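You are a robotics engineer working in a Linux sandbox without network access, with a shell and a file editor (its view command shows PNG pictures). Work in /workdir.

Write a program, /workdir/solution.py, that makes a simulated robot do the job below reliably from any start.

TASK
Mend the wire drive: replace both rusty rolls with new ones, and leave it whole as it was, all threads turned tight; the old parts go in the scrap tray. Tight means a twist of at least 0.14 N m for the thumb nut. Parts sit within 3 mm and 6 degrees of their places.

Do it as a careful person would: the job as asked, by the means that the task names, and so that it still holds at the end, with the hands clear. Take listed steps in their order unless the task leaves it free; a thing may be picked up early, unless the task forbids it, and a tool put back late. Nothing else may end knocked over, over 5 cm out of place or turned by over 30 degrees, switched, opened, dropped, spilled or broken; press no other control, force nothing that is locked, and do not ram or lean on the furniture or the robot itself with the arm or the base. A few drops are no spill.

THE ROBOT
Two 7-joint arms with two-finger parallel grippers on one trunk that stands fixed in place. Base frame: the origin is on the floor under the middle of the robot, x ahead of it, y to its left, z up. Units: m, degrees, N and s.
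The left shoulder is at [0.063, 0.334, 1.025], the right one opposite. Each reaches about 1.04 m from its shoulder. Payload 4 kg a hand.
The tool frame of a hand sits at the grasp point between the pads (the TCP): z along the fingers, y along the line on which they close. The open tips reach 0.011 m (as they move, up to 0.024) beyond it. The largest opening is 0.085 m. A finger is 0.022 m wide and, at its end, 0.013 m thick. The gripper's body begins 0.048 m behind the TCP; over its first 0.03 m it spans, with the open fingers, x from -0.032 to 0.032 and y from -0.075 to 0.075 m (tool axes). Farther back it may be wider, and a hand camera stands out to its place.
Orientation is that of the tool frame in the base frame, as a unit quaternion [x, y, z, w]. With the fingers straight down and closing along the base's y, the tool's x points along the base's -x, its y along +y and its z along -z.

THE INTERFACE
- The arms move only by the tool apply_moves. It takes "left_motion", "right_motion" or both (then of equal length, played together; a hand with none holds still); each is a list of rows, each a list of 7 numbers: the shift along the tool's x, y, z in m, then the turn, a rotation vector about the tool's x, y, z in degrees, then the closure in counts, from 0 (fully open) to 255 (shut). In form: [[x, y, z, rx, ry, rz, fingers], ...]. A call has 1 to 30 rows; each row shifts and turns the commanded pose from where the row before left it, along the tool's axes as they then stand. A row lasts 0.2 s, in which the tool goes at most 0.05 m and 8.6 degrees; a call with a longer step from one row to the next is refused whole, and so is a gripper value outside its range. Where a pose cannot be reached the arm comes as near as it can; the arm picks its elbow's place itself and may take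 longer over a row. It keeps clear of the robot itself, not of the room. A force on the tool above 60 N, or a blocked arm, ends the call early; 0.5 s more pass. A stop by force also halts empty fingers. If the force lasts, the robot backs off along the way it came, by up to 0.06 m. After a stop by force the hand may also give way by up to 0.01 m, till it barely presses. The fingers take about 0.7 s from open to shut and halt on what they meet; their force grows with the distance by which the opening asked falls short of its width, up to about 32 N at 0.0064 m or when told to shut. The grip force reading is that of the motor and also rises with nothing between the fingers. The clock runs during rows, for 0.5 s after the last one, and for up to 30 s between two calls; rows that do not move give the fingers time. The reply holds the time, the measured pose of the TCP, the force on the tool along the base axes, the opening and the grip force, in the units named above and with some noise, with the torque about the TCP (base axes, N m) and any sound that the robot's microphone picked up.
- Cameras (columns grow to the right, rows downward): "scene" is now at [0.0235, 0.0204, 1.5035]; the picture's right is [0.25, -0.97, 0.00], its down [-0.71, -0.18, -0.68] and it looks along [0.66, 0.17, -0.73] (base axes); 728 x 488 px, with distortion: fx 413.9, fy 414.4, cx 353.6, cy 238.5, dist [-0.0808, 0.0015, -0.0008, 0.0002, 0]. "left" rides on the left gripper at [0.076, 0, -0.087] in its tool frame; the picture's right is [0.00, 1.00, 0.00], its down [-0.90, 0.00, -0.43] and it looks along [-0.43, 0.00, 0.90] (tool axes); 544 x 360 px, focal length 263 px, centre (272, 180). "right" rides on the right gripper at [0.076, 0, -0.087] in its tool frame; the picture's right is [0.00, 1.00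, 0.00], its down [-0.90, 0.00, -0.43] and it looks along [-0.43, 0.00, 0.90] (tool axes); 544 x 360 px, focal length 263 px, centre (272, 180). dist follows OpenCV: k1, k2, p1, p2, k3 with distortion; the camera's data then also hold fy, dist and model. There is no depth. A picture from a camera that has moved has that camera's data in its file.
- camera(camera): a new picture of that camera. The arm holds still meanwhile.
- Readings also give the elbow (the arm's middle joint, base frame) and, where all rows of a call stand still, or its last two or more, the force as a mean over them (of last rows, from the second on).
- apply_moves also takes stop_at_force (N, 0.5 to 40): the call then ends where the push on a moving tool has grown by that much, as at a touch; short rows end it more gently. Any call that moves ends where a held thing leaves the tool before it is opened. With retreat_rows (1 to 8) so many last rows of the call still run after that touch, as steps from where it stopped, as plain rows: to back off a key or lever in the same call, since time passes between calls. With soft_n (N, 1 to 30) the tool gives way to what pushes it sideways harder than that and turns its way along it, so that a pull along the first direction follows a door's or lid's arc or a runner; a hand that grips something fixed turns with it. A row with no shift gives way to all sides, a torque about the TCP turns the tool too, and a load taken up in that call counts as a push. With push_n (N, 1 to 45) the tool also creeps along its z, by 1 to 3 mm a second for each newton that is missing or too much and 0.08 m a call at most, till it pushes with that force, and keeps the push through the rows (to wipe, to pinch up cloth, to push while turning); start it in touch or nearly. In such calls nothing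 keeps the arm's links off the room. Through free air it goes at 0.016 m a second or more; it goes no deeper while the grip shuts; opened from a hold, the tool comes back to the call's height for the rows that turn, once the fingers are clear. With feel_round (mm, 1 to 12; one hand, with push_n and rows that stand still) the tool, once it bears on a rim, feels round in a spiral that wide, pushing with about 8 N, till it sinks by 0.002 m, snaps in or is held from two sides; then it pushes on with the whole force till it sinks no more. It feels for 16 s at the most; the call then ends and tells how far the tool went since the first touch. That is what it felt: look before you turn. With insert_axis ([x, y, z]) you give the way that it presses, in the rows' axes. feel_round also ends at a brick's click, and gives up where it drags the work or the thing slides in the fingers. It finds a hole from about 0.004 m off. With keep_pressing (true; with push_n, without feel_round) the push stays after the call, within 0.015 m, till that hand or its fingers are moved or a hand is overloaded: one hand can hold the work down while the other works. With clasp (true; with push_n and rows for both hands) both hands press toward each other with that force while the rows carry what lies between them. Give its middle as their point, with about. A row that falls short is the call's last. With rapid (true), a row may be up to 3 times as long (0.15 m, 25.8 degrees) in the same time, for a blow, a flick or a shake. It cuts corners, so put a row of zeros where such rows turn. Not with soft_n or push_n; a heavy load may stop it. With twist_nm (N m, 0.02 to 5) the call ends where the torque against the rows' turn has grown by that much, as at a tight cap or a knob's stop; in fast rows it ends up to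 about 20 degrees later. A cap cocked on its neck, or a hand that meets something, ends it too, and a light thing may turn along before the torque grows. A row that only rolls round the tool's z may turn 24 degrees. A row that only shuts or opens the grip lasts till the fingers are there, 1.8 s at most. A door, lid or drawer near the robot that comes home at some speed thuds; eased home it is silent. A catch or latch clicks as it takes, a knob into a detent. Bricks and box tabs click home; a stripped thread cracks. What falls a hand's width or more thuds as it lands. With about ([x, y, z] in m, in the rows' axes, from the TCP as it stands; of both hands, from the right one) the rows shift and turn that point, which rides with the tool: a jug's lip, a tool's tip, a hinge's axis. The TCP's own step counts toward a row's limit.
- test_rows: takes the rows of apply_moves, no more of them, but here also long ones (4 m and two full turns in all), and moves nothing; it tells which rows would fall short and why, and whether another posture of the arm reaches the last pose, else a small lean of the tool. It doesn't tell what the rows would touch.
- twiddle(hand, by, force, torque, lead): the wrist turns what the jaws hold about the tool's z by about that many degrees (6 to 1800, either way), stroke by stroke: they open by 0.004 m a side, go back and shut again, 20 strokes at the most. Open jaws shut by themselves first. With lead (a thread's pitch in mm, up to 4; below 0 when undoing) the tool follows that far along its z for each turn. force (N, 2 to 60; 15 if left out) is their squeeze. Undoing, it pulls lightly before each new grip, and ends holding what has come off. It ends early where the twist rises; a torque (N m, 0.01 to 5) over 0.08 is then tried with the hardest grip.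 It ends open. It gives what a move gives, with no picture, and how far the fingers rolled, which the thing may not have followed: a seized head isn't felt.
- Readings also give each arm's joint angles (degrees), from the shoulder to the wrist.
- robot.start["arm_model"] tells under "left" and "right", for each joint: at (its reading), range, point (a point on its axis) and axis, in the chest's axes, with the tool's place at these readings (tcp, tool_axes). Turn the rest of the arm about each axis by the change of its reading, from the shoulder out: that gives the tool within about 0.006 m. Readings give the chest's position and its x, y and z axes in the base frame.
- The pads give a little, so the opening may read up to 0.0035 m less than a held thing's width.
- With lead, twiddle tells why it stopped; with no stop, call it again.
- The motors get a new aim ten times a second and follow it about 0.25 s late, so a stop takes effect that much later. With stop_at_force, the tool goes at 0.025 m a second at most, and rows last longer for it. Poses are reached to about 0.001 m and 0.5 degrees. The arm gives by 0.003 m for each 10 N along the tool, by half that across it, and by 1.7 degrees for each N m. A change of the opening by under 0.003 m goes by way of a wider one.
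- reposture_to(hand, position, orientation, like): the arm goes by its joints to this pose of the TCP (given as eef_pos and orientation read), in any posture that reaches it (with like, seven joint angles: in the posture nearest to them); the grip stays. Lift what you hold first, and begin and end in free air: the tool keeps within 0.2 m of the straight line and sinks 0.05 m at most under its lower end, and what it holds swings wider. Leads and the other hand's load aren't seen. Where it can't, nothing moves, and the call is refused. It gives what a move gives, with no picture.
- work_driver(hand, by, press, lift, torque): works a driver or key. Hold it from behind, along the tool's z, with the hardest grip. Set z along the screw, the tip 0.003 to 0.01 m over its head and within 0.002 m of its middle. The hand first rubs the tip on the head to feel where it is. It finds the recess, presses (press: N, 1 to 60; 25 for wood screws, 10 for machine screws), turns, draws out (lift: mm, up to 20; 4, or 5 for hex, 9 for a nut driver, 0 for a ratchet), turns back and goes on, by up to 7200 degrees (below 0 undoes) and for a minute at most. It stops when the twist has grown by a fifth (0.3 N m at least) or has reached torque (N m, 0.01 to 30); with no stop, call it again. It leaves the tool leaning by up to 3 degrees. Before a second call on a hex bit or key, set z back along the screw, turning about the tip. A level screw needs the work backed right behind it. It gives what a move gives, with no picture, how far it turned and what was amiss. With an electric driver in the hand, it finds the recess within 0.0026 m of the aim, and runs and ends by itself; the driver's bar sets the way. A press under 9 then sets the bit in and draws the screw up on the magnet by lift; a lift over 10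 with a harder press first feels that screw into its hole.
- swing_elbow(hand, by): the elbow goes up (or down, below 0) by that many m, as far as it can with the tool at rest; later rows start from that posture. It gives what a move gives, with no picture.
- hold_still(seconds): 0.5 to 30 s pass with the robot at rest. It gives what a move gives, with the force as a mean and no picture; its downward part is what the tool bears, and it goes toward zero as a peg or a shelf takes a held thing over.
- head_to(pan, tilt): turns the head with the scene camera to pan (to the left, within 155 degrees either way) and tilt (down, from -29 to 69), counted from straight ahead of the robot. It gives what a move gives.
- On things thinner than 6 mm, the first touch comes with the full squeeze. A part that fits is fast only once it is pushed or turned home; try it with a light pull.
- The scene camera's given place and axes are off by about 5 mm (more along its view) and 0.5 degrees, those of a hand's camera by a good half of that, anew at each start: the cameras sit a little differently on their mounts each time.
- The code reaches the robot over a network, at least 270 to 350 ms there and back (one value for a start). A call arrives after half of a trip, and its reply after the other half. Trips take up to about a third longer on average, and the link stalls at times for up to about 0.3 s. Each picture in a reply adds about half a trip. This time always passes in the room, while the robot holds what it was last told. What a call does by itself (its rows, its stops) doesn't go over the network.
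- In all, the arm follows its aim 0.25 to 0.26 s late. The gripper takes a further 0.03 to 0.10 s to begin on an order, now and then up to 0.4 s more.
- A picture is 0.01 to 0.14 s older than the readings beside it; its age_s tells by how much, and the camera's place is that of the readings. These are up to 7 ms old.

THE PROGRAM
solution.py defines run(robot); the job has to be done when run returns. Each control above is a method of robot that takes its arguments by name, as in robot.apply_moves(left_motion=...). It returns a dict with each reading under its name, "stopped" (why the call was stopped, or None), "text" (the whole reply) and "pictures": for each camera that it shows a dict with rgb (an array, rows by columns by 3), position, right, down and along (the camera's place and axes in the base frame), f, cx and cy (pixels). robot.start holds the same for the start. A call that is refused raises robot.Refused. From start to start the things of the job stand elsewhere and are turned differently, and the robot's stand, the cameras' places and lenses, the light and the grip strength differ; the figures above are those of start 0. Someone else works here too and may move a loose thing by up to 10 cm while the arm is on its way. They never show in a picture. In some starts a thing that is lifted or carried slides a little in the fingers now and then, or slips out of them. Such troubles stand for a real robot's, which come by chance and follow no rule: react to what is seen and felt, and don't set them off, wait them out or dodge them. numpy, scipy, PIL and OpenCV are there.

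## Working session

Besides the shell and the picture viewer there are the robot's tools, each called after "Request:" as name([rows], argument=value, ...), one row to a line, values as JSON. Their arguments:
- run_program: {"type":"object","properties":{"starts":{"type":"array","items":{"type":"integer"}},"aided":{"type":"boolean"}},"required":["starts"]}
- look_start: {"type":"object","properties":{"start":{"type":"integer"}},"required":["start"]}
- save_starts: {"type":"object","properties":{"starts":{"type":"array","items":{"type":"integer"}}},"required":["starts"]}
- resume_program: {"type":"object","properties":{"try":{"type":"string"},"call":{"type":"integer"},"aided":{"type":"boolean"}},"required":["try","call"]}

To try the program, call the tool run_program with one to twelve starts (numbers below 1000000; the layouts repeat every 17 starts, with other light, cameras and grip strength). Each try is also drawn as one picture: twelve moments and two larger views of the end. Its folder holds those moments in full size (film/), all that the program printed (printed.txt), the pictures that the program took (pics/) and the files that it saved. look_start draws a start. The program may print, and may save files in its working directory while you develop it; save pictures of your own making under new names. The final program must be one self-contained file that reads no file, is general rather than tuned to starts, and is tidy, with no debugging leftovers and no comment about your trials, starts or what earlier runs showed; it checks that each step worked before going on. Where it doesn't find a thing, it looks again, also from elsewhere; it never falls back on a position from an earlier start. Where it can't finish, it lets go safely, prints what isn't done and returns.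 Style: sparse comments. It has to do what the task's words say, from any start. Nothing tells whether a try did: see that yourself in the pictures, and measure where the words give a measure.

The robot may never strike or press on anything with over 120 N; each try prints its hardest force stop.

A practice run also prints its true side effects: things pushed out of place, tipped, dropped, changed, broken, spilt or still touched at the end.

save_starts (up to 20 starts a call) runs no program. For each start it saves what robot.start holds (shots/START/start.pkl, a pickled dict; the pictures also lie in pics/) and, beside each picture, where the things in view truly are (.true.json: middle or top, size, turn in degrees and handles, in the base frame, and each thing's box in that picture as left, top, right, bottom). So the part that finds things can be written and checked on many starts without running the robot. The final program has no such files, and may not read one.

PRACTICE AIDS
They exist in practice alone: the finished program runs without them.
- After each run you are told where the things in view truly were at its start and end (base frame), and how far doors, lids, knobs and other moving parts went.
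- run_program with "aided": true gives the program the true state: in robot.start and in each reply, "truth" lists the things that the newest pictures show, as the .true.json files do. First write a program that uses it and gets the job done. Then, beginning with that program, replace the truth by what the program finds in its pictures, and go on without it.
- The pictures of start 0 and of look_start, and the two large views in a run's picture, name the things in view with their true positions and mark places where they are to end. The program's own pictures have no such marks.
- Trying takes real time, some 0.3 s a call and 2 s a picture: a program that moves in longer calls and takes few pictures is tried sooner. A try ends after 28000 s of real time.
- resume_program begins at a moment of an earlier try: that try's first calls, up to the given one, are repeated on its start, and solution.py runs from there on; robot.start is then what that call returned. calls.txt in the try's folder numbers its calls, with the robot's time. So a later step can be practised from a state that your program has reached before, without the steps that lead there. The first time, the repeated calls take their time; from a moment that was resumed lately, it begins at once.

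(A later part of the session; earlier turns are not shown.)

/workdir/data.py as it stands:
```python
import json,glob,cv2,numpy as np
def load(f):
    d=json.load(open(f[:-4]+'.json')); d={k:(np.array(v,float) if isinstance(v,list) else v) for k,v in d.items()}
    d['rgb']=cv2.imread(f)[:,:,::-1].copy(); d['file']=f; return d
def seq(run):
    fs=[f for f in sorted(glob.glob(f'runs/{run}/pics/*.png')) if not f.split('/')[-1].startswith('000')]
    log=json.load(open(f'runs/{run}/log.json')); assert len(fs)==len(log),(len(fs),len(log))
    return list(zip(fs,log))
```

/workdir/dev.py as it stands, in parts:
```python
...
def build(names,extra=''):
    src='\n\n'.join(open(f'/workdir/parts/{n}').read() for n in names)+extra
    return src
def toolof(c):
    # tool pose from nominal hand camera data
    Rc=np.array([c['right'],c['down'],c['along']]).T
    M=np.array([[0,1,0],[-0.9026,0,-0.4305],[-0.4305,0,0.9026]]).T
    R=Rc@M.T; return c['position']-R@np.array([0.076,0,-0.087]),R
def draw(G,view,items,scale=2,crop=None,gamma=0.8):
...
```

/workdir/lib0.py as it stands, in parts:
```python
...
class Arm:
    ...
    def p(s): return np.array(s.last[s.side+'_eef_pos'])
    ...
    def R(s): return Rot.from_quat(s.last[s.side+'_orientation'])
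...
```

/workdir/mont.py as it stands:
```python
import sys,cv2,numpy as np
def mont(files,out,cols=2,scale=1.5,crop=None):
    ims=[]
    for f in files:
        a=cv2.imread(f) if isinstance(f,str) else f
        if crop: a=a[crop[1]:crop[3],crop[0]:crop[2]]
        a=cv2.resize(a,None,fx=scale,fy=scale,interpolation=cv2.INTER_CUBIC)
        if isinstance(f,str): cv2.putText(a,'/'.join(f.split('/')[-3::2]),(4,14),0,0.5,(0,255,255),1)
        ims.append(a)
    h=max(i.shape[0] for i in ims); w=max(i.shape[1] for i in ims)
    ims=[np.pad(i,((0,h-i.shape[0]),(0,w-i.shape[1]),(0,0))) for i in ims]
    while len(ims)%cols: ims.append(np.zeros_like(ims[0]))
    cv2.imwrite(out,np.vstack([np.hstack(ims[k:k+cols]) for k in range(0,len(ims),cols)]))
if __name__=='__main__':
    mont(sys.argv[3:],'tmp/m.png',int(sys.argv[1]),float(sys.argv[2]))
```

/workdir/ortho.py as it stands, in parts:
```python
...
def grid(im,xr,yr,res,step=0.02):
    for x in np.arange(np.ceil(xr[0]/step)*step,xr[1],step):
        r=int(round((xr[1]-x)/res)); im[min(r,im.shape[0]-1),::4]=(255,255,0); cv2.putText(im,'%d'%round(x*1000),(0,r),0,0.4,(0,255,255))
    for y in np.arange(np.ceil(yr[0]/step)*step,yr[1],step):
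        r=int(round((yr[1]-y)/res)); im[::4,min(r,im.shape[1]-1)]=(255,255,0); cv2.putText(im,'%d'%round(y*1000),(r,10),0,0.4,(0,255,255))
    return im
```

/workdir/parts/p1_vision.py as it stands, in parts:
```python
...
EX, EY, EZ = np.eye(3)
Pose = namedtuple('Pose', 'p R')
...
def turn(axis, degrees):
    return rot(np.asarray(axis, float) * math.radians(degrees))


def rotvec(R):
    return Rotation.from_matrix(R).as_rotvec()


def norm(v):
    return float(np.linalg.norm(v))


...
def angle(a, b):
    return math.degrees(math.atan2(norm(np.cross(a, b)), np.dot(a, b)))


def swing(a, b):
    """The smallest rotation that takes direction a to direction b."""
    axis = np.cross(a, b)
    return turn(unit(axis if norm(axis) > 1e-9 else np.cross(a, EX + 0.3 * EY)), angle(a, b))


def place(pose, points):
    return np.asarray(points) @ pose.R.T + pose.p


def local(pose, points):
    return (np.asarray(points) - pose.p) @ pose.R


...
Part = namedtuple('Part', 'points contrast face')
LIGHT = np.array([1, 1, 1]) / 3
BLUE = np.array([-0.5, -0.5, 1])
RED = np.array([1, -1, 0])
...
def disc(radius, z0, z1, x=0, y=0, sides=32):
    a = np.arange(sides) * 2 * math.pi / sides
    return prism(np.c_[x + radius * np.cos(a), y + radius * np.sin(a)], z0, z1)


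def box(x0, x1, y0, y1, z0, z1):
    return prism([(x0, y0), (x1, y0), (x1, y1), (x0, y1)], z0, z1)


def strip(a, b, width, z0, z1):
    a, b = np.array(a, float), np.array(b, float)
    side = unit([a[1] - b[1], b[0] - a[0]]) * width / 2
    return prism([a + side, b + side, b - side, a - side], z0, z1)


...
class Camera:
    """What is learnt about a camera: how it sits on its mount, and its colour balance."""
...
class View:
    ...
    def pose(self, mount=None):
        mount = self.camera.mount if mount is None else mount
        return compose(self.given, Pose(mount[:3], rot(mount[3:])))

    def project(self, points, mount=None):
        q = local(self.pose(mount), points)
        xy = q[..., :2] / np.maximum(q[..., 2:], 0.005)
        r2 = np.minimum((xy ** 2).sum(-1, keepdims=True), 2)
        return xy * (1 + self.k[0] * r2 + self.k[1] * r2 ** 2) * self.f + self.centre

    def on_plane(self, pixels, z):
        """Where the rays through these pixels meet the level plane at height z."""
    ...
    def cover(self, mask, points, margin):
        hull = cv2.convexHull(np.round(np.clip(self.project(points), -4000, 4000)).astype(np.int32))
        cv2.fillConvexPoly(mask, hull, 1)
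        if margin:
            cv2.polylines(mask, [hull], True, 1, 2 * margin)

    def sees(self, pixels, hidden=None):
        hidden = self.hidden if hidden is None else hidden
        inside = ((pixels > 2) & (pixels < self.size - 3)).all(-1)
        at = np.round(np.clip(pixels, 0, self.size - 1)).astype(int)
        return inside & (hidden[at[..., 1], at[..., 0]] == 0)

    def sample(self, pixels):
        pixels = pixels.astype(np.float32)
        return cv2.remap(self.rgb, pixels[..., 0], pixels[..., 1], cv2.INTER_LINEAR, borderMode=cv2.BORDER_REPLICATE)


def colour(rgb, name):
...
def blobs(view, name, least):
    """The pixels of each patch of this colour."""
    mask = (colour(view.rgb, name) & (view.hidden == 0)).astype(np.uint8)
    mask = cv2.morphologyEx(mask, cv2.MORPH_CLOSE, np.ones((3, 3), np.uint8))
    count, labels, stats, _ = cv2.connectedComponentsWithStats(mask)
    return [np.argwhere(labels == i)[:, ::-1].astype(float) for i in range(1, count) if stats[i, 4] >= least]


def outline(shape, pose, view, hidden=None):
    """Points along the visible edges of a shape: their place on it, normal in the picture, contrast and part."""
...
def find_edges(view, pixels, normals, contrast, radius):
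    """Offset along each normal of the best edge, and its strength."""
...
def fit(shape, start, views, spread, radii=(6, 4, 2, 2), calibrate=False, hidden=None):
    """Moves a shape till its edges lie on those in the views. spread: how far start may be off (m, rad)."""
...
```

```bash
cd /workdir; cat > parts/p2_things.py <<'E'
# The drive and its parts. The bench frame lies on the table between the studs: x to the rear, y to the left.

WARM = np.array([1, 0, -1])
STUDS = (0.036, -0.036)
PLATE, GEAR, SHAFT, STUD_TIP = 0.054, 0.063, 0.083, 0.092

HOUSING = [Part(box(-40, 84, -95, 95, 48, 53.5), RED / 14, 0), Part(box(86, 135, -83, 65, 20, 53.6), None, 0)]
for s in (1, -1):
    HOUSING += [Part(disc(4.6, 77.1, 77.1, 71.2, 42.2 * s, 12), -LIGHT / 40, 1),
                Part(disc(15, 64, 76, 71.2, 42.2 * s), None, 0),
                Part(disc(7, 60, 72, 45, 81 * s), None, 0),
                Part(strip((44.7, 80.4 * s), (74.8, 45 * s), 10.8, 60, 63.4), RED / 40, 0),
                Part(box(13, 29, 60 * s, 108 * s, 58, 77), None, 0)]

# Footprints in mm with their heights.
SOLIDS = [(-40, 84, -95, 95, 54), (84, 136, -85, 67, 64), (55, 88, -59, 59, 78), (37, 76, 45, 89, 71),
          (37, 76, -89, -45, 71), (17, 27, -13, 13, 72), (17, 25, 60, 106, 73), (17, 25, -106, -60, 73),
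          (13, 29, 80, 96, 77), (13, 29, -96, -80, 77), (10, 34, 85, 115, 7), (10, 34, -115, -85, 7)]

# radius and half: half sizes across and along the axis; seat: height of the middle when mounted.
Kind = namedtuple('Kind', 'name colour shape radius half seat')
NUT = Kind('thumb nut', 'black',
           [Part(disc(12.5, -2.3, 8.7), -LIGHT / 25, 0), Part(disc(3.2, 8.9, 8.9), -LIGHT / 12, 1),
            Part(disc(7, -9, -3), -BLUE / 15, 0), Part(disc(3.2, -9, -9), -LIGHT / 20, -1)], 0.013, 0.009, 0.093)
BAR = Kind('keeper bar', 'yellow',
           [Part(box(-48.3, 48.3, -10.1, 10.1, -4, 4), -BLUE / 35, 0), Part(box(-48, 48, -10, 10, 4, 4), -BLUE / 35, 1)]
           + [Part(disc(5.6, 4, 4, x), -EX / 30, 1) for x in (-36, 36)], 0.01, 0.004, 0.079)
NEW = Kind('new roll', 'blue',
           [Part(disc(20, -6, 6), None, 0), Part(disc(17.3, 6, 6), BLUE / 20, 1), Part(disc(10.3, 6, 6), -BLUE / 20, 1),
            Part(disc(5.7, 6, 6), -LIGHT / 25, 1)], 0.02, 0.006, 0.069)
RUSTY = Kind('rusty roll', 'rust',
             [Part(disc(19.9, -6, 6), -LIGHT / 20, 0), Part(disc(17.3, 6, 6), -WARM / 7, 1),
              Part(disc(10.3, 6, 6), WARM / 7, 1), Part(disc(5.7, 6, 6), -LIGHT / 15, 1)], 0.02, 0.006, 0.069)
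TRAY = [Part(np.vstack([disc(7, 0, 30, 58 * a, 48 * b, 16) for a in (1, -1) for b in (1, -1)]), RED / 25, 0)]


def shifted(shape, pose):
    return [Part(place(pose, points), contrast, face) for points, contrast, face in shape]


def seat(kind, y):
    """Where a part sits when mounted, in the bench frame."""
    return Pose(np.array([0, y, kind.seat]), turn(EZ, 90))


WORN_DRIVE = HOUSING + [Part(box(-10.1, 10.1, -48.5, 48.5, 79, 83), -BLUE / 40, 0)]
for y in STUDS:
    WORN_DRIVE += shifted(NUT.shape[:1], seat(NUT, y)) + [Part(disc(19.8, 63, 75, 0, y * 1000), RED / 14, 0)]
E
cat > tmp/t3.py <<'E'
import sys,pickle; sys.path.insert(0,'.')
from dev import *
exec(build(['p1_vision.py','p2_things.py']))
out={}
for run in ['008_start0','008_start2','008_start6','008_start7','008_start14','008_start15']:
    S=seq(run); cam=Camera('x'); vs=[]
    for f,l in S:
        c=load(f); vs.append(View(c,cam,Pose(*toolof(c)),l[3]))
    b=[t for t in [l for f,l in S if l[0]=='bar on studs'][0][1] if t['name']=='keeper bar'][0]
    T=Pose(np.array([b['centre'][0]-0.0003,b['centre'][1],0.74]),np.eye(3))
    use=[v for v,(f,l) in zip(vs,S) if l[0] in('bare','nut off','nut done','nut down','bar on studs','new mounted','nut started')]
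    r=fit(HOUSING,T,use,[3e-4,3e-4,1e-5,1e-5,1e-5,0.001],radii=(8,6,4,2,2),calibrate=True)
    print(run,len(use),np.round((r.pose.p-T.p)*1000,2),round(r.score,2),np.round(cam.mount[:3]*1000,2),np.round(np.degrees(cam.mount[3:]),2))
    out[run]=(cam.mount,tuple(r.pose))
pickle.dump(out,open('tmp/cal008.pkl','wb'))
E
python3 tmp/t3.py
cat > tmp/t4.py <<'E'
import sys,pickle; sys.path.insert(0,'.')
from dev import *
exec(build(['p1_vision.py','p2_things.py']))
cal=pickle.load(open('tmp/cal008.pkl','rb'))
K={k.name:k for k in(NUT,BAR,NEW,RUSTY)}
tags={'nut lying':NUT,'put thumb nut':NUT,'nut held':NUT,'nut over':NUT,'nut off':NUT,'new lying':NEW,'new held':NEW,'new over':NEW,'new mounted':NEW,'bar lying':BAR,'bar held':BAR,'bar over':BAR,'bar mounted':BAR,'rusty off':RUSTY,'put rusty roll':RUSTY,'rusty on stud':RUSTY}
res={t:[] for t in tags}; ims={}
rng=np.random.default_rng(0)
for run,(m,T) in cal.items():
    cam=Camera('x'); cam.mount=m
    for f,l in seq(run):
        if l[0] not in tags: continue
        k=tags[l[0]]; c=load(f); v=View(c,cam,Pose(*toolof(c)),l[3])
        ts=[t for t in l[1] if t['name']==k.name]
        if not ts: continue
        t=min(ts,key=lambda t:norm(np.array(t['centre'])-v.tool.p)); p=np.array(t['centre'])
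        if t['tilt']>3 or norm(p-v.tool.p)>0.1: continue
        r=fit(k.shape,Pose(p+rng.normal(0,0.001,3),turn(EZ,t['yaw'])),[v],[0.004,0.004,0.004,0.1,0.1,0.1])
        res[l[0]].append([*(v.tool.R.T@(r.pose.p-p)*1000),angle(r.pose.R[:,2],EZ),r.score,r.seen])
        if run[-1] in '62': ims.setdefault((l[0],run),draw(globals(),v,[(k.shape,r.pose)],3,(*v.project(r.pose.p),52 if k is not BAR else 95),0.7))
for t,a in res.items():
    a=np.array(a); print('%-15s'%t,len(a),'mean',np.round(a.mean(0),2),'sd',np.round(a.std(0),2),'minscore',a[:,4].min().round(2))
mont([cv2.resize(ims[k],(312,312),interpolation=cv2.INTER_AREA) for k in sorted(ims)],'tmp/m.png',6,1)
E
python3 tmp/t4.py
```

```text
008_start0 14 [0.05 0.22 0.  ] 0.47 [2.2  1.05 3.28] [-0.23  0.01  0.03]
008_start2 14 [-0.03 -0.2   0.  ] 0.5 [-0.56 -0.2   1.25] [ 0.03  0.31 -0.09]
008_start6 14 [0.46 0.19 0.  ] 0.52 [-1.07 -1.99  5.13] [-0.25 -0.04  0.23]
008_start7 14 [ 0.66 -0.08 -0.  ] 0.51 [-0.58  2.32 -3.56] [0.   0.15 0.02]
008_start14 14 [ 0.23 -0.53 -0.  ] 0.49 [0.09 1.36 1.33] [-0.08  0.19  0.03]
008_start15 13 [-0.3 -0.2  0. ] 0.48 [-0.97  2.42  1.81] [-0.13  0.18  0.08]
nut lying       11 mean [ 0.25 -0.25 -0.18  2.76  0.75  0.7 ] sd [0.33 0.51 0.59 0.49 0.02 0.  ] minscore 0.71
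put thumb nut   12 mean [ 0.11 -0.21 -0.11  2.11  0.75  0.7 ] sd [0.3  0.49 0.53 0.81 0.01 0.  ] minscore 0.71
nut held        22 mean [ 0.02 -0.23 -0.13  1.2   0.79  0.48] sd [0.49 0.45 0.61 0.58 0.07 0.01] minscore 0.62
nut over        11 mean [ 0.16 -0.13 -0.51  2.51  0.6   0.47] sd [0.75 0.47 1.18 1.4  0.1  0.01] minscore 0.38
nut off         12 mean [ 0.12 -0.22  0.16  0.71  0.72  0.48] sd [0.44 0.4  0.59 0.32 0.02 0.01] minscore 0.68
new lying       11 mean [-1.7  -0.15  2.88  0.56  0.73  1.  ] sd [0.53 0.35 0.41 0.32 0.02 0.  ] minscore 0.71
new held        19 mean [-1.29  0.03  0.92  0.97  0.57  0.92] sd [0.85 0.49 1.43 1.05 0.06 0.04] minscore 0.48
new over        8 mean [-0.79  0.19 -0.02  0.99  0.54  0.93] sd [1.18 0.38 1.24 1.12 0.03 0.02] minscore 0.51
new mounted     8 mean [-1.97  0.12  2.98  0.53  0.67  1.  ] sd [0.44 0.36 0.33 0.21 0.02 0.  ] minscore 0.63
bar lying       6 mean [ 0.13 -0.25 -0.27  0.45  0.91  1.  ] sd [0.35 0.53 0.31 0.28 0.01 0.  ] minscore 0.9
bar held        6 mean [-1.1  -0.27  1.61  0.95  0.63  0.73] sd [0.58 0.33 0.29 0.29 0.04 0.01] minscore 0.58
bar over        6 mean [-1.14 -0.17  0.88  0.94  0.68  0.73] sd [0.25 0.31 0.21 0.27 0.04 0.  ] minscore 0.63
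bar mounted     5 mean [-0.2  -0.13  0.09  0.75  0.81  1.  ] sd [0.49 0.56 0.62 0.19 0.03 0.  ] minscore 0.74
rusty off       12 mean [-1.08 -0.22  0.55  0.67  0.7   0.84] sd [0.45 0.46 0.46 0.37 0.04 0.08] minscore 0.63
put rusty roll  12 mean [-0.38 -0.21  0.04  1.51  0.72  0.97] sd [0.65 0.57 0.54 0.28 0.04 0.08] minscore 0.66
rusty on stud   12 mean [-0.15 -0.08  0.19  2.09  0.72  1.  ] sd [0.33 0.38 0.32 0.19 0.03 0.  ] minscore 0.67
```

View /workdir/tmp/m.png

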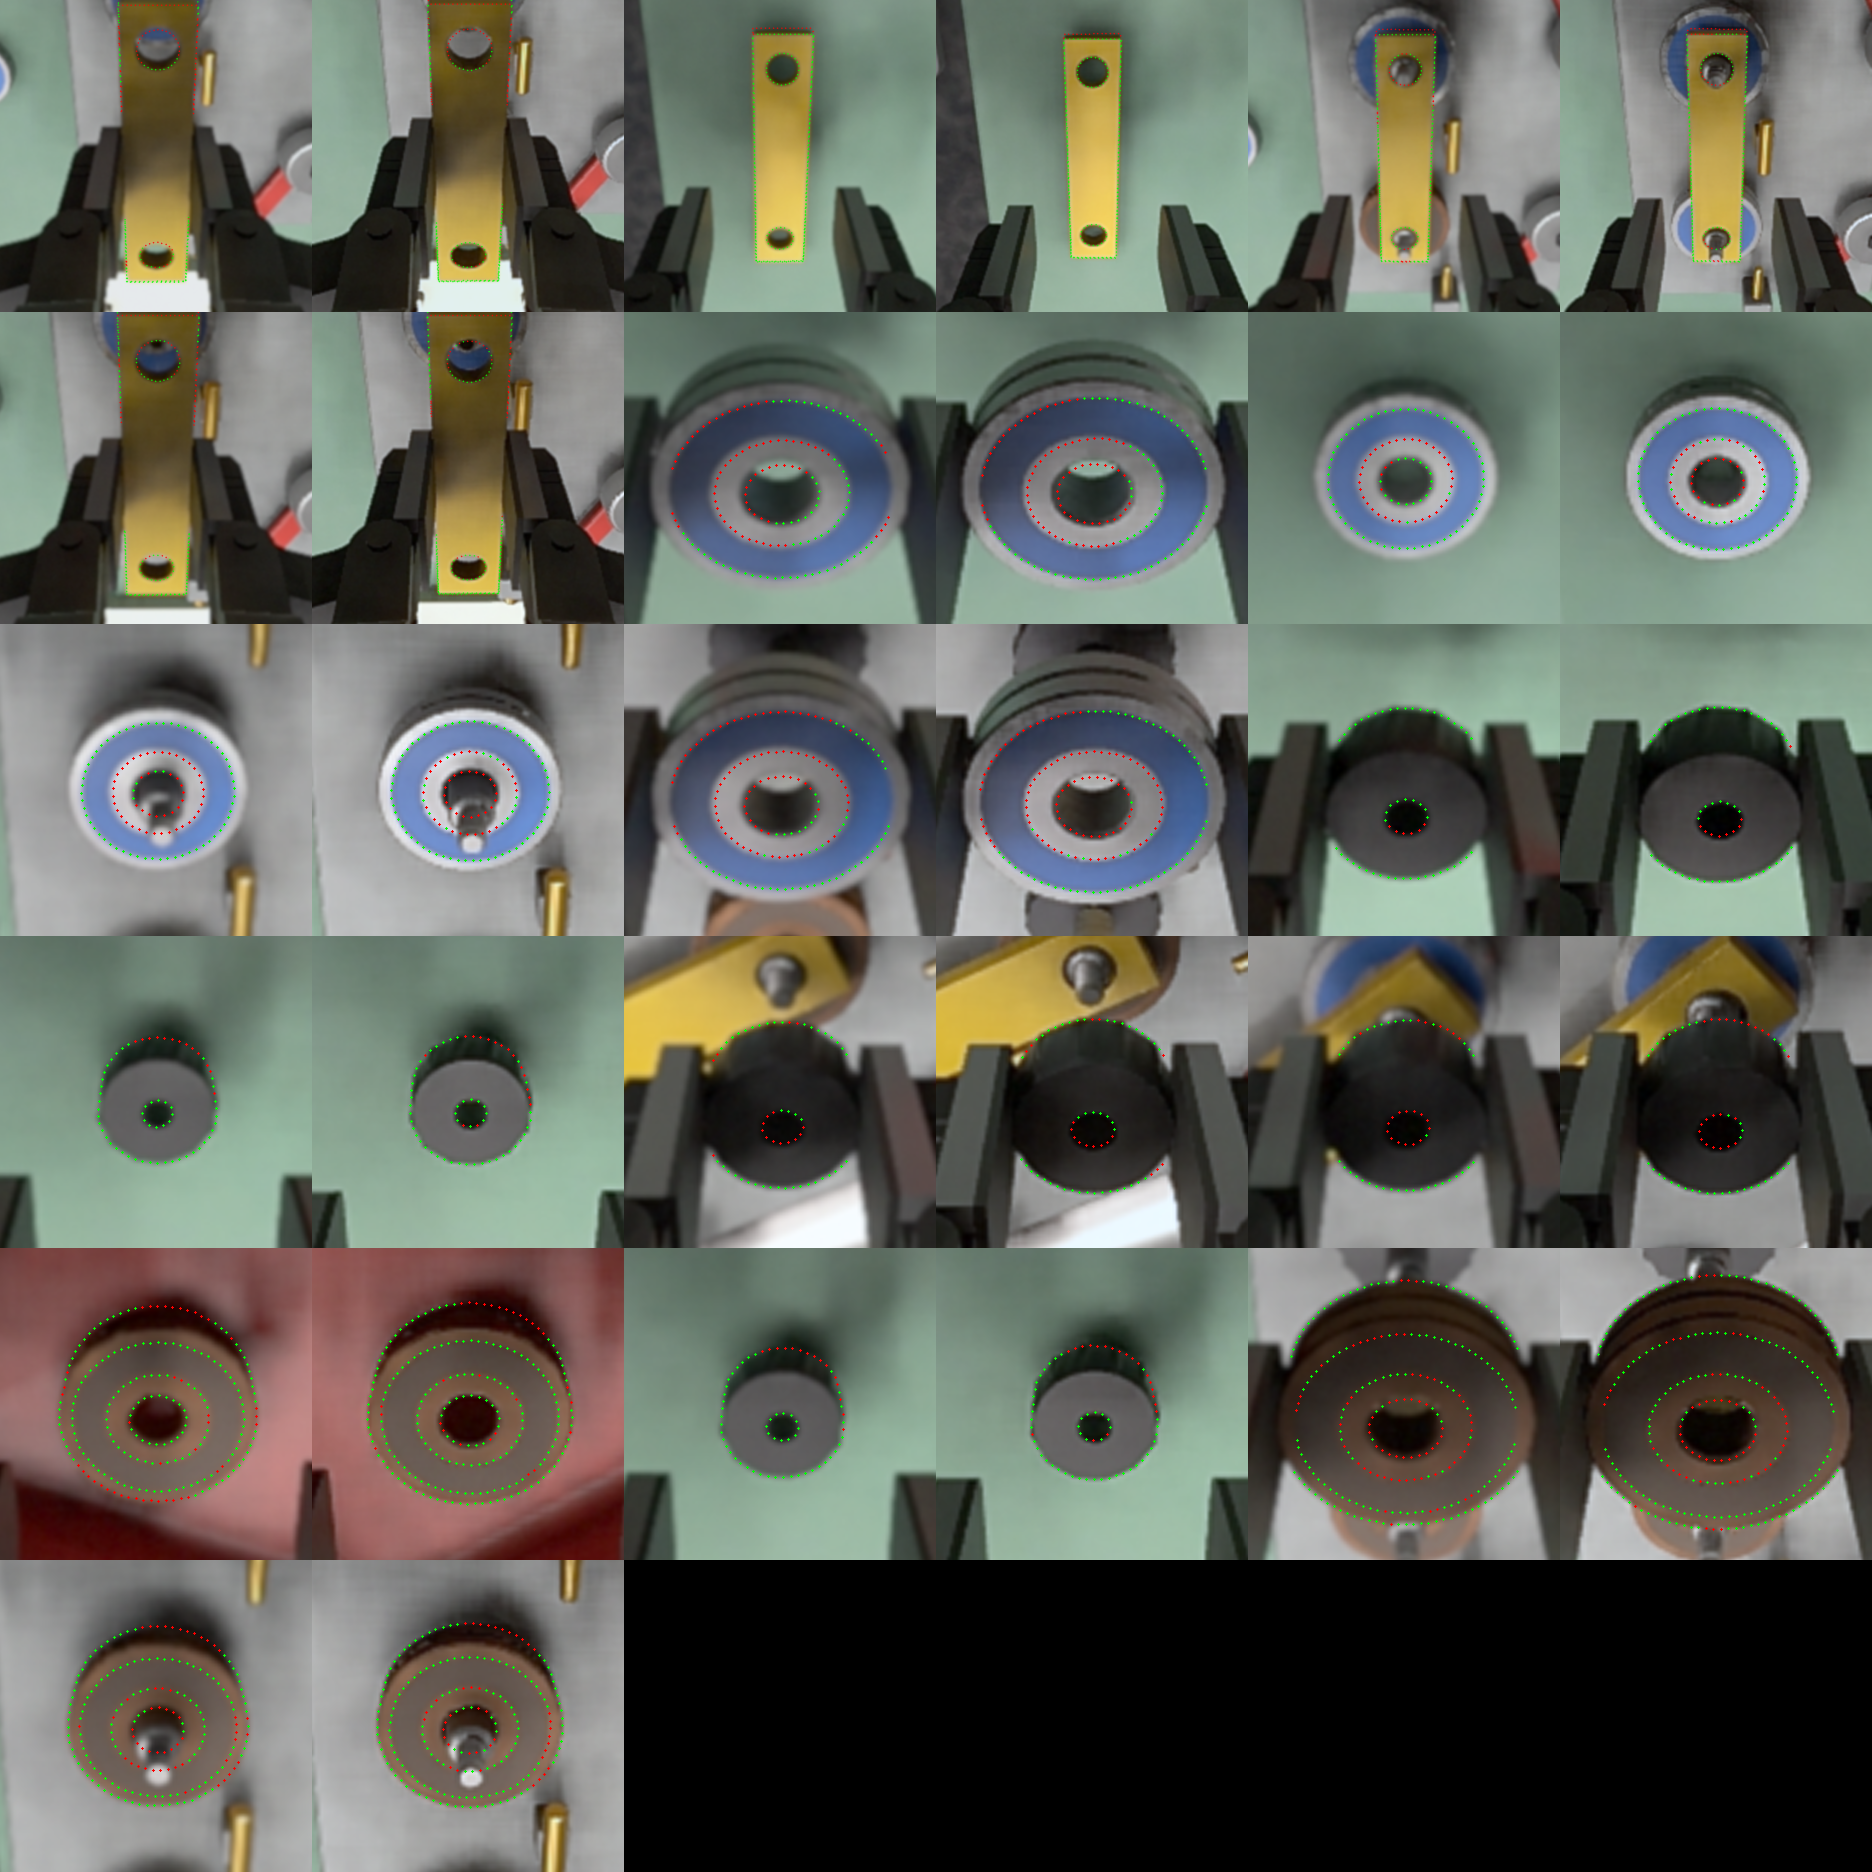

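```bash
cd /workdir; cat > tmp/t5.py <<'E'
import sys,pickle; sys.path.insert(0,'.')
from dev import *
exec(build(['p1_vision.py','p2_things.py']))
cal=pickle.load(open('tmp/cal008.pkl','rb'))
tags={'nut lying':NUT,'put thumb nut':NUT,'nut held':NUT,'nut off':NUT,'new lying':NEW,'new held':NEW,'new mounted':NEW,'bar lying':BAR,'bar held':BAR,'bar mounted':BAR,'rusty off':RUSTY,'put rusty roll':RUSTY,'rusty on stud':RUSTY}
res={}
for run,(m,T) in cal.items():
    cam=Camera('x'); cam.mount=m
    for f,l in seq(run):
        if l[0] not in tags: continue
        k=tags[l[0]]; c=load(f); v=View(c,cam,Pose(*toolof(c)),l[3])
        ts=[t for t in l[1] if t['name']==k.name]
        if not ts: continue
        t=min(ts,key=lambda t:norm(np.array(t['centre'])-v.tool.p)); p=np.array(t['centre'])
        if t['tilt']>3 or norm(p-v.tool.p)>0.1: continue
        r=fit(k.shape,Pose(p,turn(EZ,t['yaw'])),[v],[0.004,0.004,1e-5,1e-4,1e-4,0.1])
        s,n,cc,idx,_=outline(k.shape,r.pose,v); P=place(r.pose,s); o,st=find_edges(v,v.project(P),n,cc,2.5)
        mm=local(v.pose(),P)[:,2]/263*1000
        for i in set(idx):
            g=(idx==i)&(st>0.7)
            if g.sum()>4: res.setdefault((l[0],int(i)),[]).append([np.median((o*mm)[g]),np.median(st[idx==i])])
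for t,a in sorted(res.items()):
    a=np.array(a); print(t,len(a),np.round(a.mean(0),2),np.round(a.std(0)[0],2))
E
python3 tmp/t5.py
```

```text
('bar held', 0) 6 [-0.2   0.92] 0.05
('bar held', 1) 6 [-0.04  0.8 ] 0.07
('bar held', 2) 6 [0.13 0.75] 0.06
('bar held', 3) 6 [-0.03  3.71] 0.07
('bar lying', 0) 6 [-0.05  1.55] 0.03
('bar lying', 1) 6 [0.08 1.58] 0.04
('bar lying', 2) 6 [0.01 2.7 ] 0.1
('bar lying', 3) 6 [-0.09  4.17] 0.1
('bar mounted', 0) 5 [-0.09  1.48] 0.06
('bar mounted', 1) 5 [0.04 1.48] 0.06
('bar mounted', 2) 5 [0.23 1.46] 0.05
('bar mounted', 3) 5 [-0.    3.06] 0.1
('new held', 1) 19 [-0.2   1.28] 0.09
('new held', 2) 19 [0.35 1.28] 0.09
('new held', 3) 19 [0.34 2.67] 0.12
('new lying', 1) 11 [-0.36  2.05] 0.04
('new lying', 2) 11 [0.39 2.07] 0.06
('new lying', 3) 11 [0.35 4.45] 0.09
('new mounted', 1) 8 [-0.38  2.  ] 0.07
('new mounted', 2) 8 [0.36 1.79] 0.05
('new mounted', 3) 8 [0.32 3.81] 0.11
('nut held', 0) 22 [0.   3.08] 0.07
('nut held', 1) 21 [0.35 1.52] 0.21
('nut lying', 0) 11 [-0.02  1.7 ] 0.04
('nut lying', 1) 11 [0.03 3.25] 0.1
('nut off', 0) 12 [-0.03  3.02] 0.08
('nut off', 1) 9 [0.46 0.72] 0.17
('put rusty roll', 0) 12 [0.06 0.93] 0.06
('put rusty roll', 1) 12 [-0.23  2.48] 0.06
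('put rusty roll', 2) 12 [0.21 2.44] 0.04
('put rusty roll', 3) 12 [-0.05  2.68] 0.12
('put thumb nut', 0) 12 [-0.02  1.77] 0.04
('put thumb nut', 1) 12 [0.03 3.32] 0.09
('rusty off', 0) 12 [-0.1   3.05] 0.08
('rusty off', 1) 12 [-0.15  1.14] 0.08
('rusty off', 2) 12 [0.26 1.16] 0.05
('rusty off', 3) 12 [0.22 1.32] 0.22
('rusty on stud', 0) 12 [0.05 1.94] 0.03
('rusty on stud', 1) 12 [-0.39  2.09] 0.07
('rusty on stud', 2) 12 [0.2  1.75] 0.03
('rusty on stud', 3) 12 [0.27 1.67] 0.1
```

```bash
cd /workdir; sed -i 's/disc(17.3, 6, 6)/disc(17, 6, 6)/g; s/disc(10.3, 6, 6)/disc(10.6, 6, 6)/g; s/disc(5.7, 6, 6)/disc(6, 6, 6)/g; s/disc(3.2, /disc(3.4, /g; s/box(-48.3, 48.3, -10.1, 10.1, -4, 4)/box(-48, 48, -10, 10, -4, 4)/; s/disc(5.6, 4, 4, x)/disc(5.7, 4, 4, x)/' parts/p2_things.py; python3 tmp/t4.py
```

```text
nut lying       11 mean [ 0.14 -0.26  0.05  3.05  0.75  0.7 ] sd [0.36 0.49 0.61 0.41 0.02 0.  ] minscore 0.71
put thumb nut   12 mean [ 0.02 -0.22  0.07  2.76  0.76  0.7 ] sd [0.28 0.49 0.53 0.42 0.02 0.  ] minscore 0.73
nut held        22 mean [ 0.3  -0.23 -0.48  2.    0.83  0.48] sd [0.53 0.45 0.67 0.6  0.08 0.01] minscore 0.64
nut over        11 mean [ 0.28 -0.16 -0.66  2.25  0.63  0.47] sd [0.64 0.42 1.03 0.64 0.12 0.01] minscore 0.36
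nut off         12 mean [ 0.34 -0.21 -0.13  1.49  0.75  0.49] sd [0.47 0.41 0.63 0.6  0.03 0.01] minscore 0.7
new lying       11 mean [-0.47 -0.17  0.37  0.35  0.96  1.  ] sd [0.5  0.36 0.39 0.13 0.02 0.  ] minscore 0.9
new held        19 mean [-0.07 -0.05 -0.67  0.51  0.81  0.93] sd [0.47 0.5  0.82 0.3  0.07 0.04] minscore 0.69
new over        8 mean [ 0.2   0.16 -1.25  0.49  0.77  0.94] sd [0.49 0.42 0.19 0.14 0.04 0.02] minscore 0.71
new mounted     8 mean [-0.62  0.11  0.23  0.39  0.88  1.  ] sd [0.43 0.35 0.27 0.13 0.01 0.  ] minscore 0.85
bar lying       6 mean [ 0.36 -0.23 -0.88  0.45  0.92  1.  ] sd [0.35 0.51 0.31 0.17 0.01 0.  ] minscore 0.89
bar held        6 mean [-0.76 -0.27  1.16  0.84  0.65  0.73] sd [0.51 0.32 0.31 0.34 0.04 0.01] minscore 0.59
bar over        6 mean [-0.88 -0.14  0.5   0.83  0.71  0.73] sd [0.34 0.3  0.28 0.39 0.05 0.01] minscore 0.62
bar mounted     5 mean [-0.16 -0.13 -0.43  0.61  0.82  1.  ] sd [0.52 0.53 0.67 0.4  0.04 0.  ] minscore 0.75
rusty off       12 mean [-0.84 -0.2   0.07  0.37  0.75  0.84] sd [0.44 0.46 0.45 0.24 0.04 0.09] minscore 0.67
put rusty roll  12 mean [-0.15 -0.22 -0.39  0.71  0.76  0.97] sd [0.64 0.57 0.5  0.26 0.05 0.08] minscore 0.7
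rusty on stud   12 mean [-0.03 -0.13 -0.1   1.23  0.84  1.  ] sd [0.32 0.39 0.35 0.11 0.02 0.  ] minscore 0.8
```

```bash
cd /workdir; cat > parts/p3_seeing.py <<'E'
def find_drive(view):
    """The bench frame as one view shows it, or None."""
    marks = {'yellow': [(0, y, 82) for y in (-16, 0, 16)],
             'black': [(0, y, 99) for y in (-36, 36)],
             'red': [(x, y * s, 63) for x, y in ((53, 70), (58, 64)) for s in (1, -1)],
             'grey': [(x, y * s, 54) for x, y in ((-30, 82), (-10, 82), (-31, 0), (52, 12), (74, 82)) for s in (1, -1)],
             'green': [(x, y * s, 0) for x, y in ((-85, 20), (-85, 90), (-20, 135), (60, 140)) for s in (1, -1)]}
    masks = {name: cv2.GaussianBlur(colour(view.rgb, name).astype(np.float32), (0, 0), 1.2) for name in marks}
    turns = np.array([turn(EZ, a) for a in range(0, 360, 5)])
    guesses = []
    for blob in sorted(blobs(view, 'yellow', 25), key=len)[-25:]:
        heights = np.arange(0.6, min(1.0, view.pose().p[2] - 0.15), 0.015)
        origins = np.array([view.on_plane(blob.mean(0), z + 0.081) - EZ * 0.081 for z in heights])
        score = 1
        for name, points in marks.items():
            pixels = view.project(origins[:, None, None] + np.einsum('aij,nj->ani', turns, np.array(points) / 1000))
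            at = np.round(np.clip(pixels, 0, view.size - 1)).astype(int)
            score = score * (0.1 + (masks[name][at[..., 1], at[..., 0]] * view.sees(pixels)).mean(-1))
        for z in np.argsort(-score.max(1))[:2]:
            guesses.append((score[z].max(), Pose(origins[z], turns[score[z].argmax()])))
    guesses = [pose for score, pose in sorted(guesses, key=lambda g: -g[0])[:4] if score > 0.04]
    fits = [fit(WORN_DRIVE, pose, [view], [0.03, 0.03, 0.03, 1e-4, 1e-4, 0.1], (6, 5, 4, 3, 2, 2)) for pose in guesses]
    best = max(fits, key=lambda f: f.score * f.seen, default=None)
    return best.pose if best and best.score > 0.35 else None


class Bench:
    """The bench frame, with a grid over the table for maps of what stands on it."""
    CELL = 0.002
    CORNER = np.array([-0.32, -0.52])

    def __init__(self, pose):
        self.pose = pose
        self.z = pose.p[2]
        self.xy = np.stack(np.meshgrid(np.arange(300), np.arange(500), indexing='ij'), -1) * self.CELL + self.CORNER
        self.drive = np.zeros(self.xy.shape[:2], np.float32)
        for x0, x1, y0, y1, height in SOLIDS:
            self.paint(self.drive, place(pose, box(x0, x1, y0, y1, 0, 0)), height / 1000)
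        for y in STUDS:
            for radius, height in ((17, GEAR), (5, STUD_TIP)):
                self.paint(self.drive, place(pose, disc(radius, 0, 0, 0, y * 1000)), height)

    def point(self, x, y, z=0.0):
        return place(self.pose, [x, y, z])

    def points(self, z):
        return place(self.pose, np.dstack([self.xy, np.full(self.drive.shape, z)]))

    def cells(self, points):
        at = np.round((local(self.pose, points)[..., :2] - self.CORNER) / self.CELL).astype(int)
        return np.clip(at, 0, np.array(self.drive.shape) - 1)

    def read(self, grid, points):
        at = self.cells(points)
        return grid[at[..., 0], at[..., 1]]

    def footprint(self, points):
        mask = np.zeros(self.drive.shape, np.uint8)
        cv2.fillConvexPoly(mask, cv2.convexHull(self.cells(points)[:, ::-1].astype(np.int32)), 1)
        return mask > 0

    def paint(self, grid, points, height):
        inside = self.footprint(points)
        grid[inside] = np.maximum(grid[inside], height)

    def flatten(self, view, z, hidden=None):
        """The view laid onto the grid at a height, and the cells that it shows."""
        pixels = view.project(self.points(z))
        return view.sample(pixels), view.sees(pixels, hidden)

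    def ground(self, views, ignore=()):
        """Likely height of each cell, judged by its colour; nan where no view shows it."""
        heights = np.full(self.drive.shape, np.nan, np.float32)
        for view in views:
            hidden = view.hidden.copy()
            for points in [place(self.pose, box(*s[:4], 0, s[4])) for s in SOLIDS] + list(ignore):
                view.cover(hidden, points, 2)
            rgb, shown = self.flatten(view, 0, hidden)
            guess = np.select([colour(rgb, name) for name in ('green', 'white', 'blue', 'red')], [0, 0.012, 0.014, 0.03], 0.05)
            heights = np.fmin(heights, np.where(shown, guess, np.nan).astype(np.float32))
        known = np.nan_to_num(heights, nan=0.05)
        return np.where(np.isnan(heights), np.nan, np.minimum(known, np.maximum(shrink_thin(known, 5), 0.014)))

    def candidates(self, kind, view):
        """Rough poses of all that looks like a thing of this kind."""
        found = []
        for level in (0, PLATE):
            z = level + 2 * kind.half
            rgb, shown = self.flatten(view, z)
            mask = (colour(rgb, kind.colour) & shown).astype(np.float32)
            yaws = np.arange(0, 180, 10) if kind is BAR else [0]
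            scores = np.array([match(mask, shown, kind, yaw) for yaw in yaws])
            score = scores.max(0) * ((grow(self.drive, 9) >= PLATE) if level else (self.drive < PLATE))
            for _ in range(4):
                i, j = np.unravel_index(score.argmax(), score.shape)
                if score[i, j] < 0.3:
                    break
                R = self.pose.R @ turn(EZ, yaws[scores[:, i, j].argmax()])
                found.append(Pose(self.point(*self.xy[i, j], z - kind.half), R))
                score[np.hypot(*(self.xy - self.xy[i, j]).T).T < (0.05 if kind is BAR else 1.6 * kind.radius)] = 0
        return found

    def find_tray(self, views):
        fits = []
        for view in views:
            rgb, shown = self.flatten(view, 0.02)
            mask = (colour(rgb, 'red') & shown & (self.drive == 0)).astype(np.uint8)
            count, labels, stats, _ = cv2.connectedComponentsWithStats(shrink_thin(mask, 3))
            if count < 2 or stats[1:, 4].max() < 1000:
                continue
            centre, _, yaw = cv2.minAreaRect(self.xy[labels == 1 + stats[1:, 4].argmax()].astype(np.float32))
            fits += [fit(TRAY, Pose(self.point(*centre), self.pose.R @ turn(EZ, yaw + a)), views,
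                         [0.03, 0.03, 1e-4, 1e-4, 1e-4, 0.3], (16, 12, 8, 5, 3, 2)) for a in (0, 90)]
        best = max(fits, key=lambda f: f.score, default=None)
        return best.pose if best and best.score > 0.4 and best.seen > 0.4 else None


def grow(grid, cells):
    return cv2.dilate(grid, cv2.getStructuringElement(cv2.MORPH_ELLIPSE, (cells, cells)))


def shrink_thin(grid, cells):
    return cv2.morphologyEx(grid, cv2.MORPH_OPEN, cv2.getStructuringElement(cv2.MORPH_ELLIPSE, (cells, cells)))


def match(mask, shown, kind, yaw):
    """For each cell: how much of a thing's face there has its colour, less how much of its surroundings has."""
    span = 30 if kind is BAR else 15
    x, y = np.mgrid[-span:span + 1, -span:span + 1] * 2.0
    if kind is BAR:
        c, s = math.cos(math.radians(yaw)), math.sin(math.radians(yaw))
        out = np.maximum(abs(c * x + s * y) - 48, abs(c * y - s * x) - 10)
    else:
        out = np.hypot(x, y) - kind.radius * 1000
    face = (out < -4) & (out > -9) if kind is NEW else (out < -1) & (out > -13)
    means = []
    for region in (face, (out > 3) & (out < 9)):
        kernel = (region / region.sum()).astype(np.float32)
        means.append(cv2.filter2D(mask, -1, kernel) / np.maximum(cv2.filter2D(shown.astype(np.float32), -1, kernel), 0.6))
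    return means[0] - means[1]


def tilt_of(pose):
    return angle(pose.R[:, 2], EZ)


def filled(kind, pose, views):
    """The share of a thing's face that has its colour."""
    if kind is BAR:
        face = box(-20, 20, -6, 6, 4, 4)
    else:
        face = disc(9, 2, 2, sides=12) if kind is NUT else disc(13.8 if kind is NEW else 18.3, 6, 6, sides=12)
    hits = []
    for view in views:
        pixels = view.project(place(pose, face))
        hits += list(colour(view.sample(pixels[None]), kind.colour)[0][view.sees(pixels)])
    return np.mean(hits) if hits else 0


def examine(kind, guess, views, thorough=False):
    """The pose of a thing near a guess. Thorough: also tried from all the ways it might lie."""
    starts = [guess]
    if thorough:
        leans = (40, 90, 135) if kind is NUT else (30,)
        starts += [Pose(guess.p, turn(turn(EZ, a) @ EX, lean) @ swing(guess.R[:, 2], EZ) @ guess.R)
                   for lean in leans for a in range(0, 360, 60)]
        starts += [Pose(guess.p, turn(EX, a)) for a in (0, 180) if kind is NUT]
    fits = [fit(kind.shape, start, views, [0.01, 0.01, 0.01, 0.3, 0.3, 0.3], (8, 6, 4, 3, 2, 2)) for start in starts]
    best = max(fits, key=lambda f: f.score)
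    return best._replace(score=best.score * min(1, 0.3 + 1.4 * filled(kind, best.pose, views)) * min(1, best.seen / 0.3))
E
cat > tmp/t6.py <<'E'
import sys,pickle,time; sys.path.insert(0,'.')
from dev import *
exec(build(['p1_vision.py','p2_things.py','p3_seeing.py']))
for i in range(17):
    s=pickle.load(open(f'shots/{i}/start.pkl','rb'))
    T=json.load(open(f'shots/{i}/pics/000_scene.true.json'))['things']
    b=[t for t in T if t['name']=='keeper bar'][0]; o=''
    for c in('scene','left','right'):
        tool=None if c=='scene' else Pose(np.array(s[c+'_eef_pos']),Rotation.from_quat(s[c+'_orientation']).as_matrix())
        v=View(s['pictures'][c],Camera(c),tool,0.085); t0=time.time(); p=find_drive(v)
        o+=' %s %s'%(c,None if p is None else (np.round((p.p-[*b['centre'][:2],0.74])*1000).tolist(),round(float(np.degrees(rotvec(p.R)[2])-b['yaw']-90),1)))+' %.1fs'%(time.time()-t0)
        if c=='scene' and p is not None:
            B=Bench(p); tr=B.find_tray([v]); cs=B.candidates(NEW,v)
            o+=' tray %s rolls %s'%(None if tr is None else np.round(local(p,tr.p)[:2],3),[np.round(local(p,c.p),2).tolist() for c in cs])
    print(i,o)
E
python3 tmp/t6.py
```

```text
0  scene ([-1.0, 10.0, -15.0], 0.2) 0.4s tray [-0.082  0.173] rolls [[-0.09, 0.02, 0.01], [-0.07, -0.13, 0.01]] left None 0.0s right None 0.2s
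1  scene ([-12.0, 2.0, 4.0], -0.1) 0.5s tray [-0.049  0.215] rolls [[0.01, -0.29, 0.01], [-0.05, -0.06, 0.01]] left ([1.0, -1.0, -6.0], -0.1) 0.2s right None 0.1s
2  scene ([6.0, 5.0, -3.0], 0.7) 0.4s tray [-0.097  0.176] rolls [[-0.17, -0.24, 0.01], [-0.1, -0.03, 0.01]] left None 0.2s right None 0.1s
3  scene ([0.0, 1.0, -5.0], 0.4) 0.5s tray [0.01  0.258] rolls [[-0.07, 0.02, 0.01], [-0.0, -0.22, 0.01]] left None 0.0s right None 0.1s
4  scene ([9.0, 2.0, -5.0], 0.1) 0.4s tray [-0.009  0.217] rolls [[-0.14, -0.27, 0.01], [0.05, -0.32, 0.01]] left ([-2.0, 2.0, 1.0], 0.1) 0.2s right None 0.3s
5  scene ([-9.0, -6.0, 2.0], 0.4) 0.4s tray [0.01  0.237] rolls [[-0.11, 0.0, 0.01], [0.03, -0.13, 0.01]] left None 0.0s right None 0.1s
6  scene ([-5.0, -1.0, 4.0], -0.1) 0.3s tray [0.023 0.218] rolls [[-0.16, -0.21, 0.01], [-0.11, -0.05, 0.01]] left ([-1.0, 2.0, 3.0], 0.3) 0.2s right None 0.1s
7  scene ([-1.0, -12.0, 6.0], -0.4) 0.4s tray [0.01  0.247] rolls [[-0.14, -0.07, 0.01], [-0.06, -0.13, 0.01]] left None 0.1s right None 0.1s
8  scene ([-9.0, -1.0, 7.0], 0.1) 0.3s tray [-0.084  0.148] rolls [[-0.1, -0.06, 0.01], [-0.02, -0.26, 0.01]] left None 0.1s right None 0.1s
9  scene ([-3.0, -1.0, 1.0], -0.0) 0.5s tray [-0.043  0.224] rolls [[-0.14, 0.06, 0.01], [-0.08, -0.29, 0.01]] left None 0.0s right ([0.0, 1.0, -6.0], 0.2) 0.3s
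10  scene ([10.0, 6.0, -0.0], -0.8) 0.3s tray [0.066 0.255] rolls [[-0.13, -0.08, 0.01]] left None 0.0s right ([2.0, 2.0, -5.0], -0.2) 0.3s
11  scene ([-4.0, 3.0, -8.0], -0.5) 0.3s tray [0.032 0.234] rolls [[-0.07, -0.13, 0.01], [-0.06, -0.04, 0.01]] left ([2.0, 1.0, -1.0], 0.1) 0.2s right None 0.2s
12  scene ([-12.0, -5.0, -0.0], 0.1) 0.3s tray [0.039 0.228] rolls [[-0.13, 0.02, 0.01], [-0.1, -0.16, 0.01]] left None 0.0s right None 0.1s
13  scene ([-9.0, 3.0, 0.0], -0.2) 0.3s tray [-0.099  0.212] rolls [[-0.14, -0.02, 0.01], [0.05, -0.22, 0.01]] left None 0.0s right ([2.0, -3.0, 2.0], -0.3) 0.3s
14  scene ([-2.0, -4.0, 3.0], -0.1) 0.4s tray [-0.04   0.186] rolls [[-0.14, -0.23, 0.01], [-0.11, -0.07, 0.01]] left None 0.1s right None 0.1s
15  scene ([7.0, -4.0, -0.0], -0.2) 0.4s tray [0.05  0.237] rolls [[-0.09, 0.01, 0.01], [0.02, -0.29, 0.01]] left None 0.1s right None 0.2s
16  scene ([6.0, 4.0, -3.0], 0.2) 0.4s tray None rolls [[0.06, -0.17, 0.01], [0.01, 0.12, 0.01], [-0.04, 0.1, 0.06]] left None 0.0s right ([4.0, -1.0, -1.0], -0.2) 0.4s
```

```bash
cd /workdir; cat > tmp/t7.py <<'E'
import sys,pickle,time; sys.path.insert(0,'.')
from dev import *
exec(build(['p1_vision.py','p2_things.py','p3_seeing.py']))
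cal=pickle.load(open('tmp/cal008.pkl','rb'))
st={k.name:dict(tp=[],fp=[],miss=[]) for k in(NUT,BAR,NEW,RUSTY)}
t0=time.time()
for run,(m,T) in list(cal.items())[1:5]:
    cam=Camera('x'); cam.mount=m; B=Bench(Pose(*T))
    for f,l in seq(run):
        if l[0] not in('bare','put rusty roll','new mounted','nut lying','bar lying','rusty on stud','nut done','put keeper bar'): continue
        c=load(f); v=View(c,cam,Pose(*toolof(c)),l[3])
        for k in(NUT,BAR,NEW,RUSTY):
            ts=[t for t in l[1] if t['name']==k.name]; hit=set()
            for g in B.candidates(k,v):
                r=examine(k,g,[v]); d=[norm(np.array(t['centre'])-r.pose.p) for t in ts]
                if d and min(d)<0.015: i=int(np.argmin(d)); hit.add(i); st[k.name]['tp'].append((round(r.score,2),round(min(d)*1000),ts[i]['centre'][2],f[5:]))
                else: st[k.name]['fp'].append((round(r.score,2),np.round(local(B.pose,r.pose.p),3).tolist(),f[5:]))
            for i,t in enumerate(ts):
                px=v.project(place(Pose(np.array(t['centre']),np.eye(3)),disc(k.radius*1000,0,0,sides=8)))
                if i not in hit and v.sees(px).all() and not 0.8<t['centre'][2]: st[k.name]['miss'].append((np.round(local(B.pose,t['centre']),3).tolist(),t['tilt'],f[5:]))
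print(time.time()-t0)
for n,s in st.items():
    print(n,'tp',len(s['tp']),'fp',len(s['fp']),'miss',len(s['miss']))
    print('  low tp',*sorted([x for x in s['tp'] if x[2]<0.8])[:4]); print('  high fp',*sorted(s['fp'])[::-1][:6]); print('  miss',*s['miss'][:6])
E
python3 tmp/t7.py
```

```text
151.42084169387817
thumb nut tp 70 fp 323 miss 4
  low tp (0.26, 6, 0.749, '008_start2/pics/153_left.png') (0.4, 1, 0.749, '008_start14/pics/142_left.png') (0.43, 3, 0.752, '008_start7/pics/110_left.png') (0.51, 13, 0.749, '008_start14/pics/206_left.png')
  high fp (0.64, [-0.001, -0.017, 0.095], '008_start7/pics/148_left.png') (0.6, [0.032, 0.028, 0.075], '008_start7/pics/264_left.png') (0.59, [-0.001, -0.013, 0.097], '008_start14/pics/145_left.png') (0.58, [0.252, 0.088, 0.016], '008_start7/pics/264_left.png') (0.55, [-0.016, -0.021, 0.08], '008_start7/pics/152_left.png') (0.54, [0.0, -0.014, 0.082], '008_start14/pics/179_left.png')
  miss ([-0.108, 0.06, 0.009], 0, '008_start2/pics/156_left.png') ([-0.11, 0.064, 0.009], 0, '008_start6/pics/152_left.png') ([-0.11, 0.062, 0.009], 0, '008_start7/pics/152_left.png') ([-0.107, 0.058, 0.009], 0, '008_start14/pics/150_left.png')
keeper bar tp 32 fp 83 miss 0
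  low tp (0.27, 1, 0.744, '008_start6/pics/152_left.png') (0.32, 7, 0.744, '008_start14/pics/206_left.png') (0.35, 14, 0.744, '008_start6/pics/178_left.png') (0.44, 4, 0.744, '008_start14/pics/145_left.png')
  high fp (0.58, [-0.008, -0.007, 0.064], '008_start14/pics/283_left.png') (0.56, [-0.0, 0.055, 0.077], '008_start7/pics/332_left.png') (0.5, [0.0, -0.056, 0.082], '008_start2/pics/270_left.png') (0.5, [-0.18, 0.031, -0.006], '008_start7/pics/150_left.png') (0.49, [0.003, -0.04, 0.063], '008_start7/pics/264_left.png') (0.45, [0.264, -0.151, 0.002], '008_start6/pics/148_left.png')
  miss
new roll tp 57 fp 18 miss 0
  low tp (0.62, 1, 0.746, '008_start2/pics/128_left.png') (0.7, 2, 0.746, '008_start7/pics/152_left.png') (0.76, 2, 0.746, '008_start7/pics/175_left.png') (0.77, 4, 0.746, '008_start7/pics/150_left.png')
  high fp (0.76, [0.01, 0.029, 0.061], '008_start2/pics/273_left.png') (0.72, [0.013, 0.028, 0.059], '008_start14/pics/286_left.png') (0.65, [0.013, 0.029, 0.059], '008_start6/pics/284_left.png') (0.59, [0.012, 0.03, 0.055], '008_start7/pics/267_left.png') (0.59, [-0.046, -0.069, 0.058], '008_start7/pics/175_left.png') (0.57, [-0.046, -0.07, 0.059], '008_start7/pics/110_left.png')
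  miss
rusty roll tp 42 fp 8 miss 0
  low tp (0.19, 3, 0.75, '008_start6/pics/340_left.png') (0.29, 2, 0.75, '008_start14/pics/339_left.png') (0.59, 1, 0.75, '008_start14/pics/339_left.png') (0.63, 2, 0.75, '008_start14/pics/283_left.png')
  high fp (0.35, [-0.008, -0.106, 0.015], '008_start2/pics/153_left.png') (0.31, [0.001, -0.084, 0.024], '008_start7/pics/110_left.png') (0.29, [0.009, -0.098, 0.007], '008_start6/pics/110_left.png') (0.24, [-0.01, -0.089, 0.014], '008_start6/pics/110_left.png') (0.23, [-0.002, -0.1, 0.009], '008_start14/pics/110_left.png') (0.22, [-0.002, -0.101, 0.009], '008_start2/pics/177_left.png')
  miss
```

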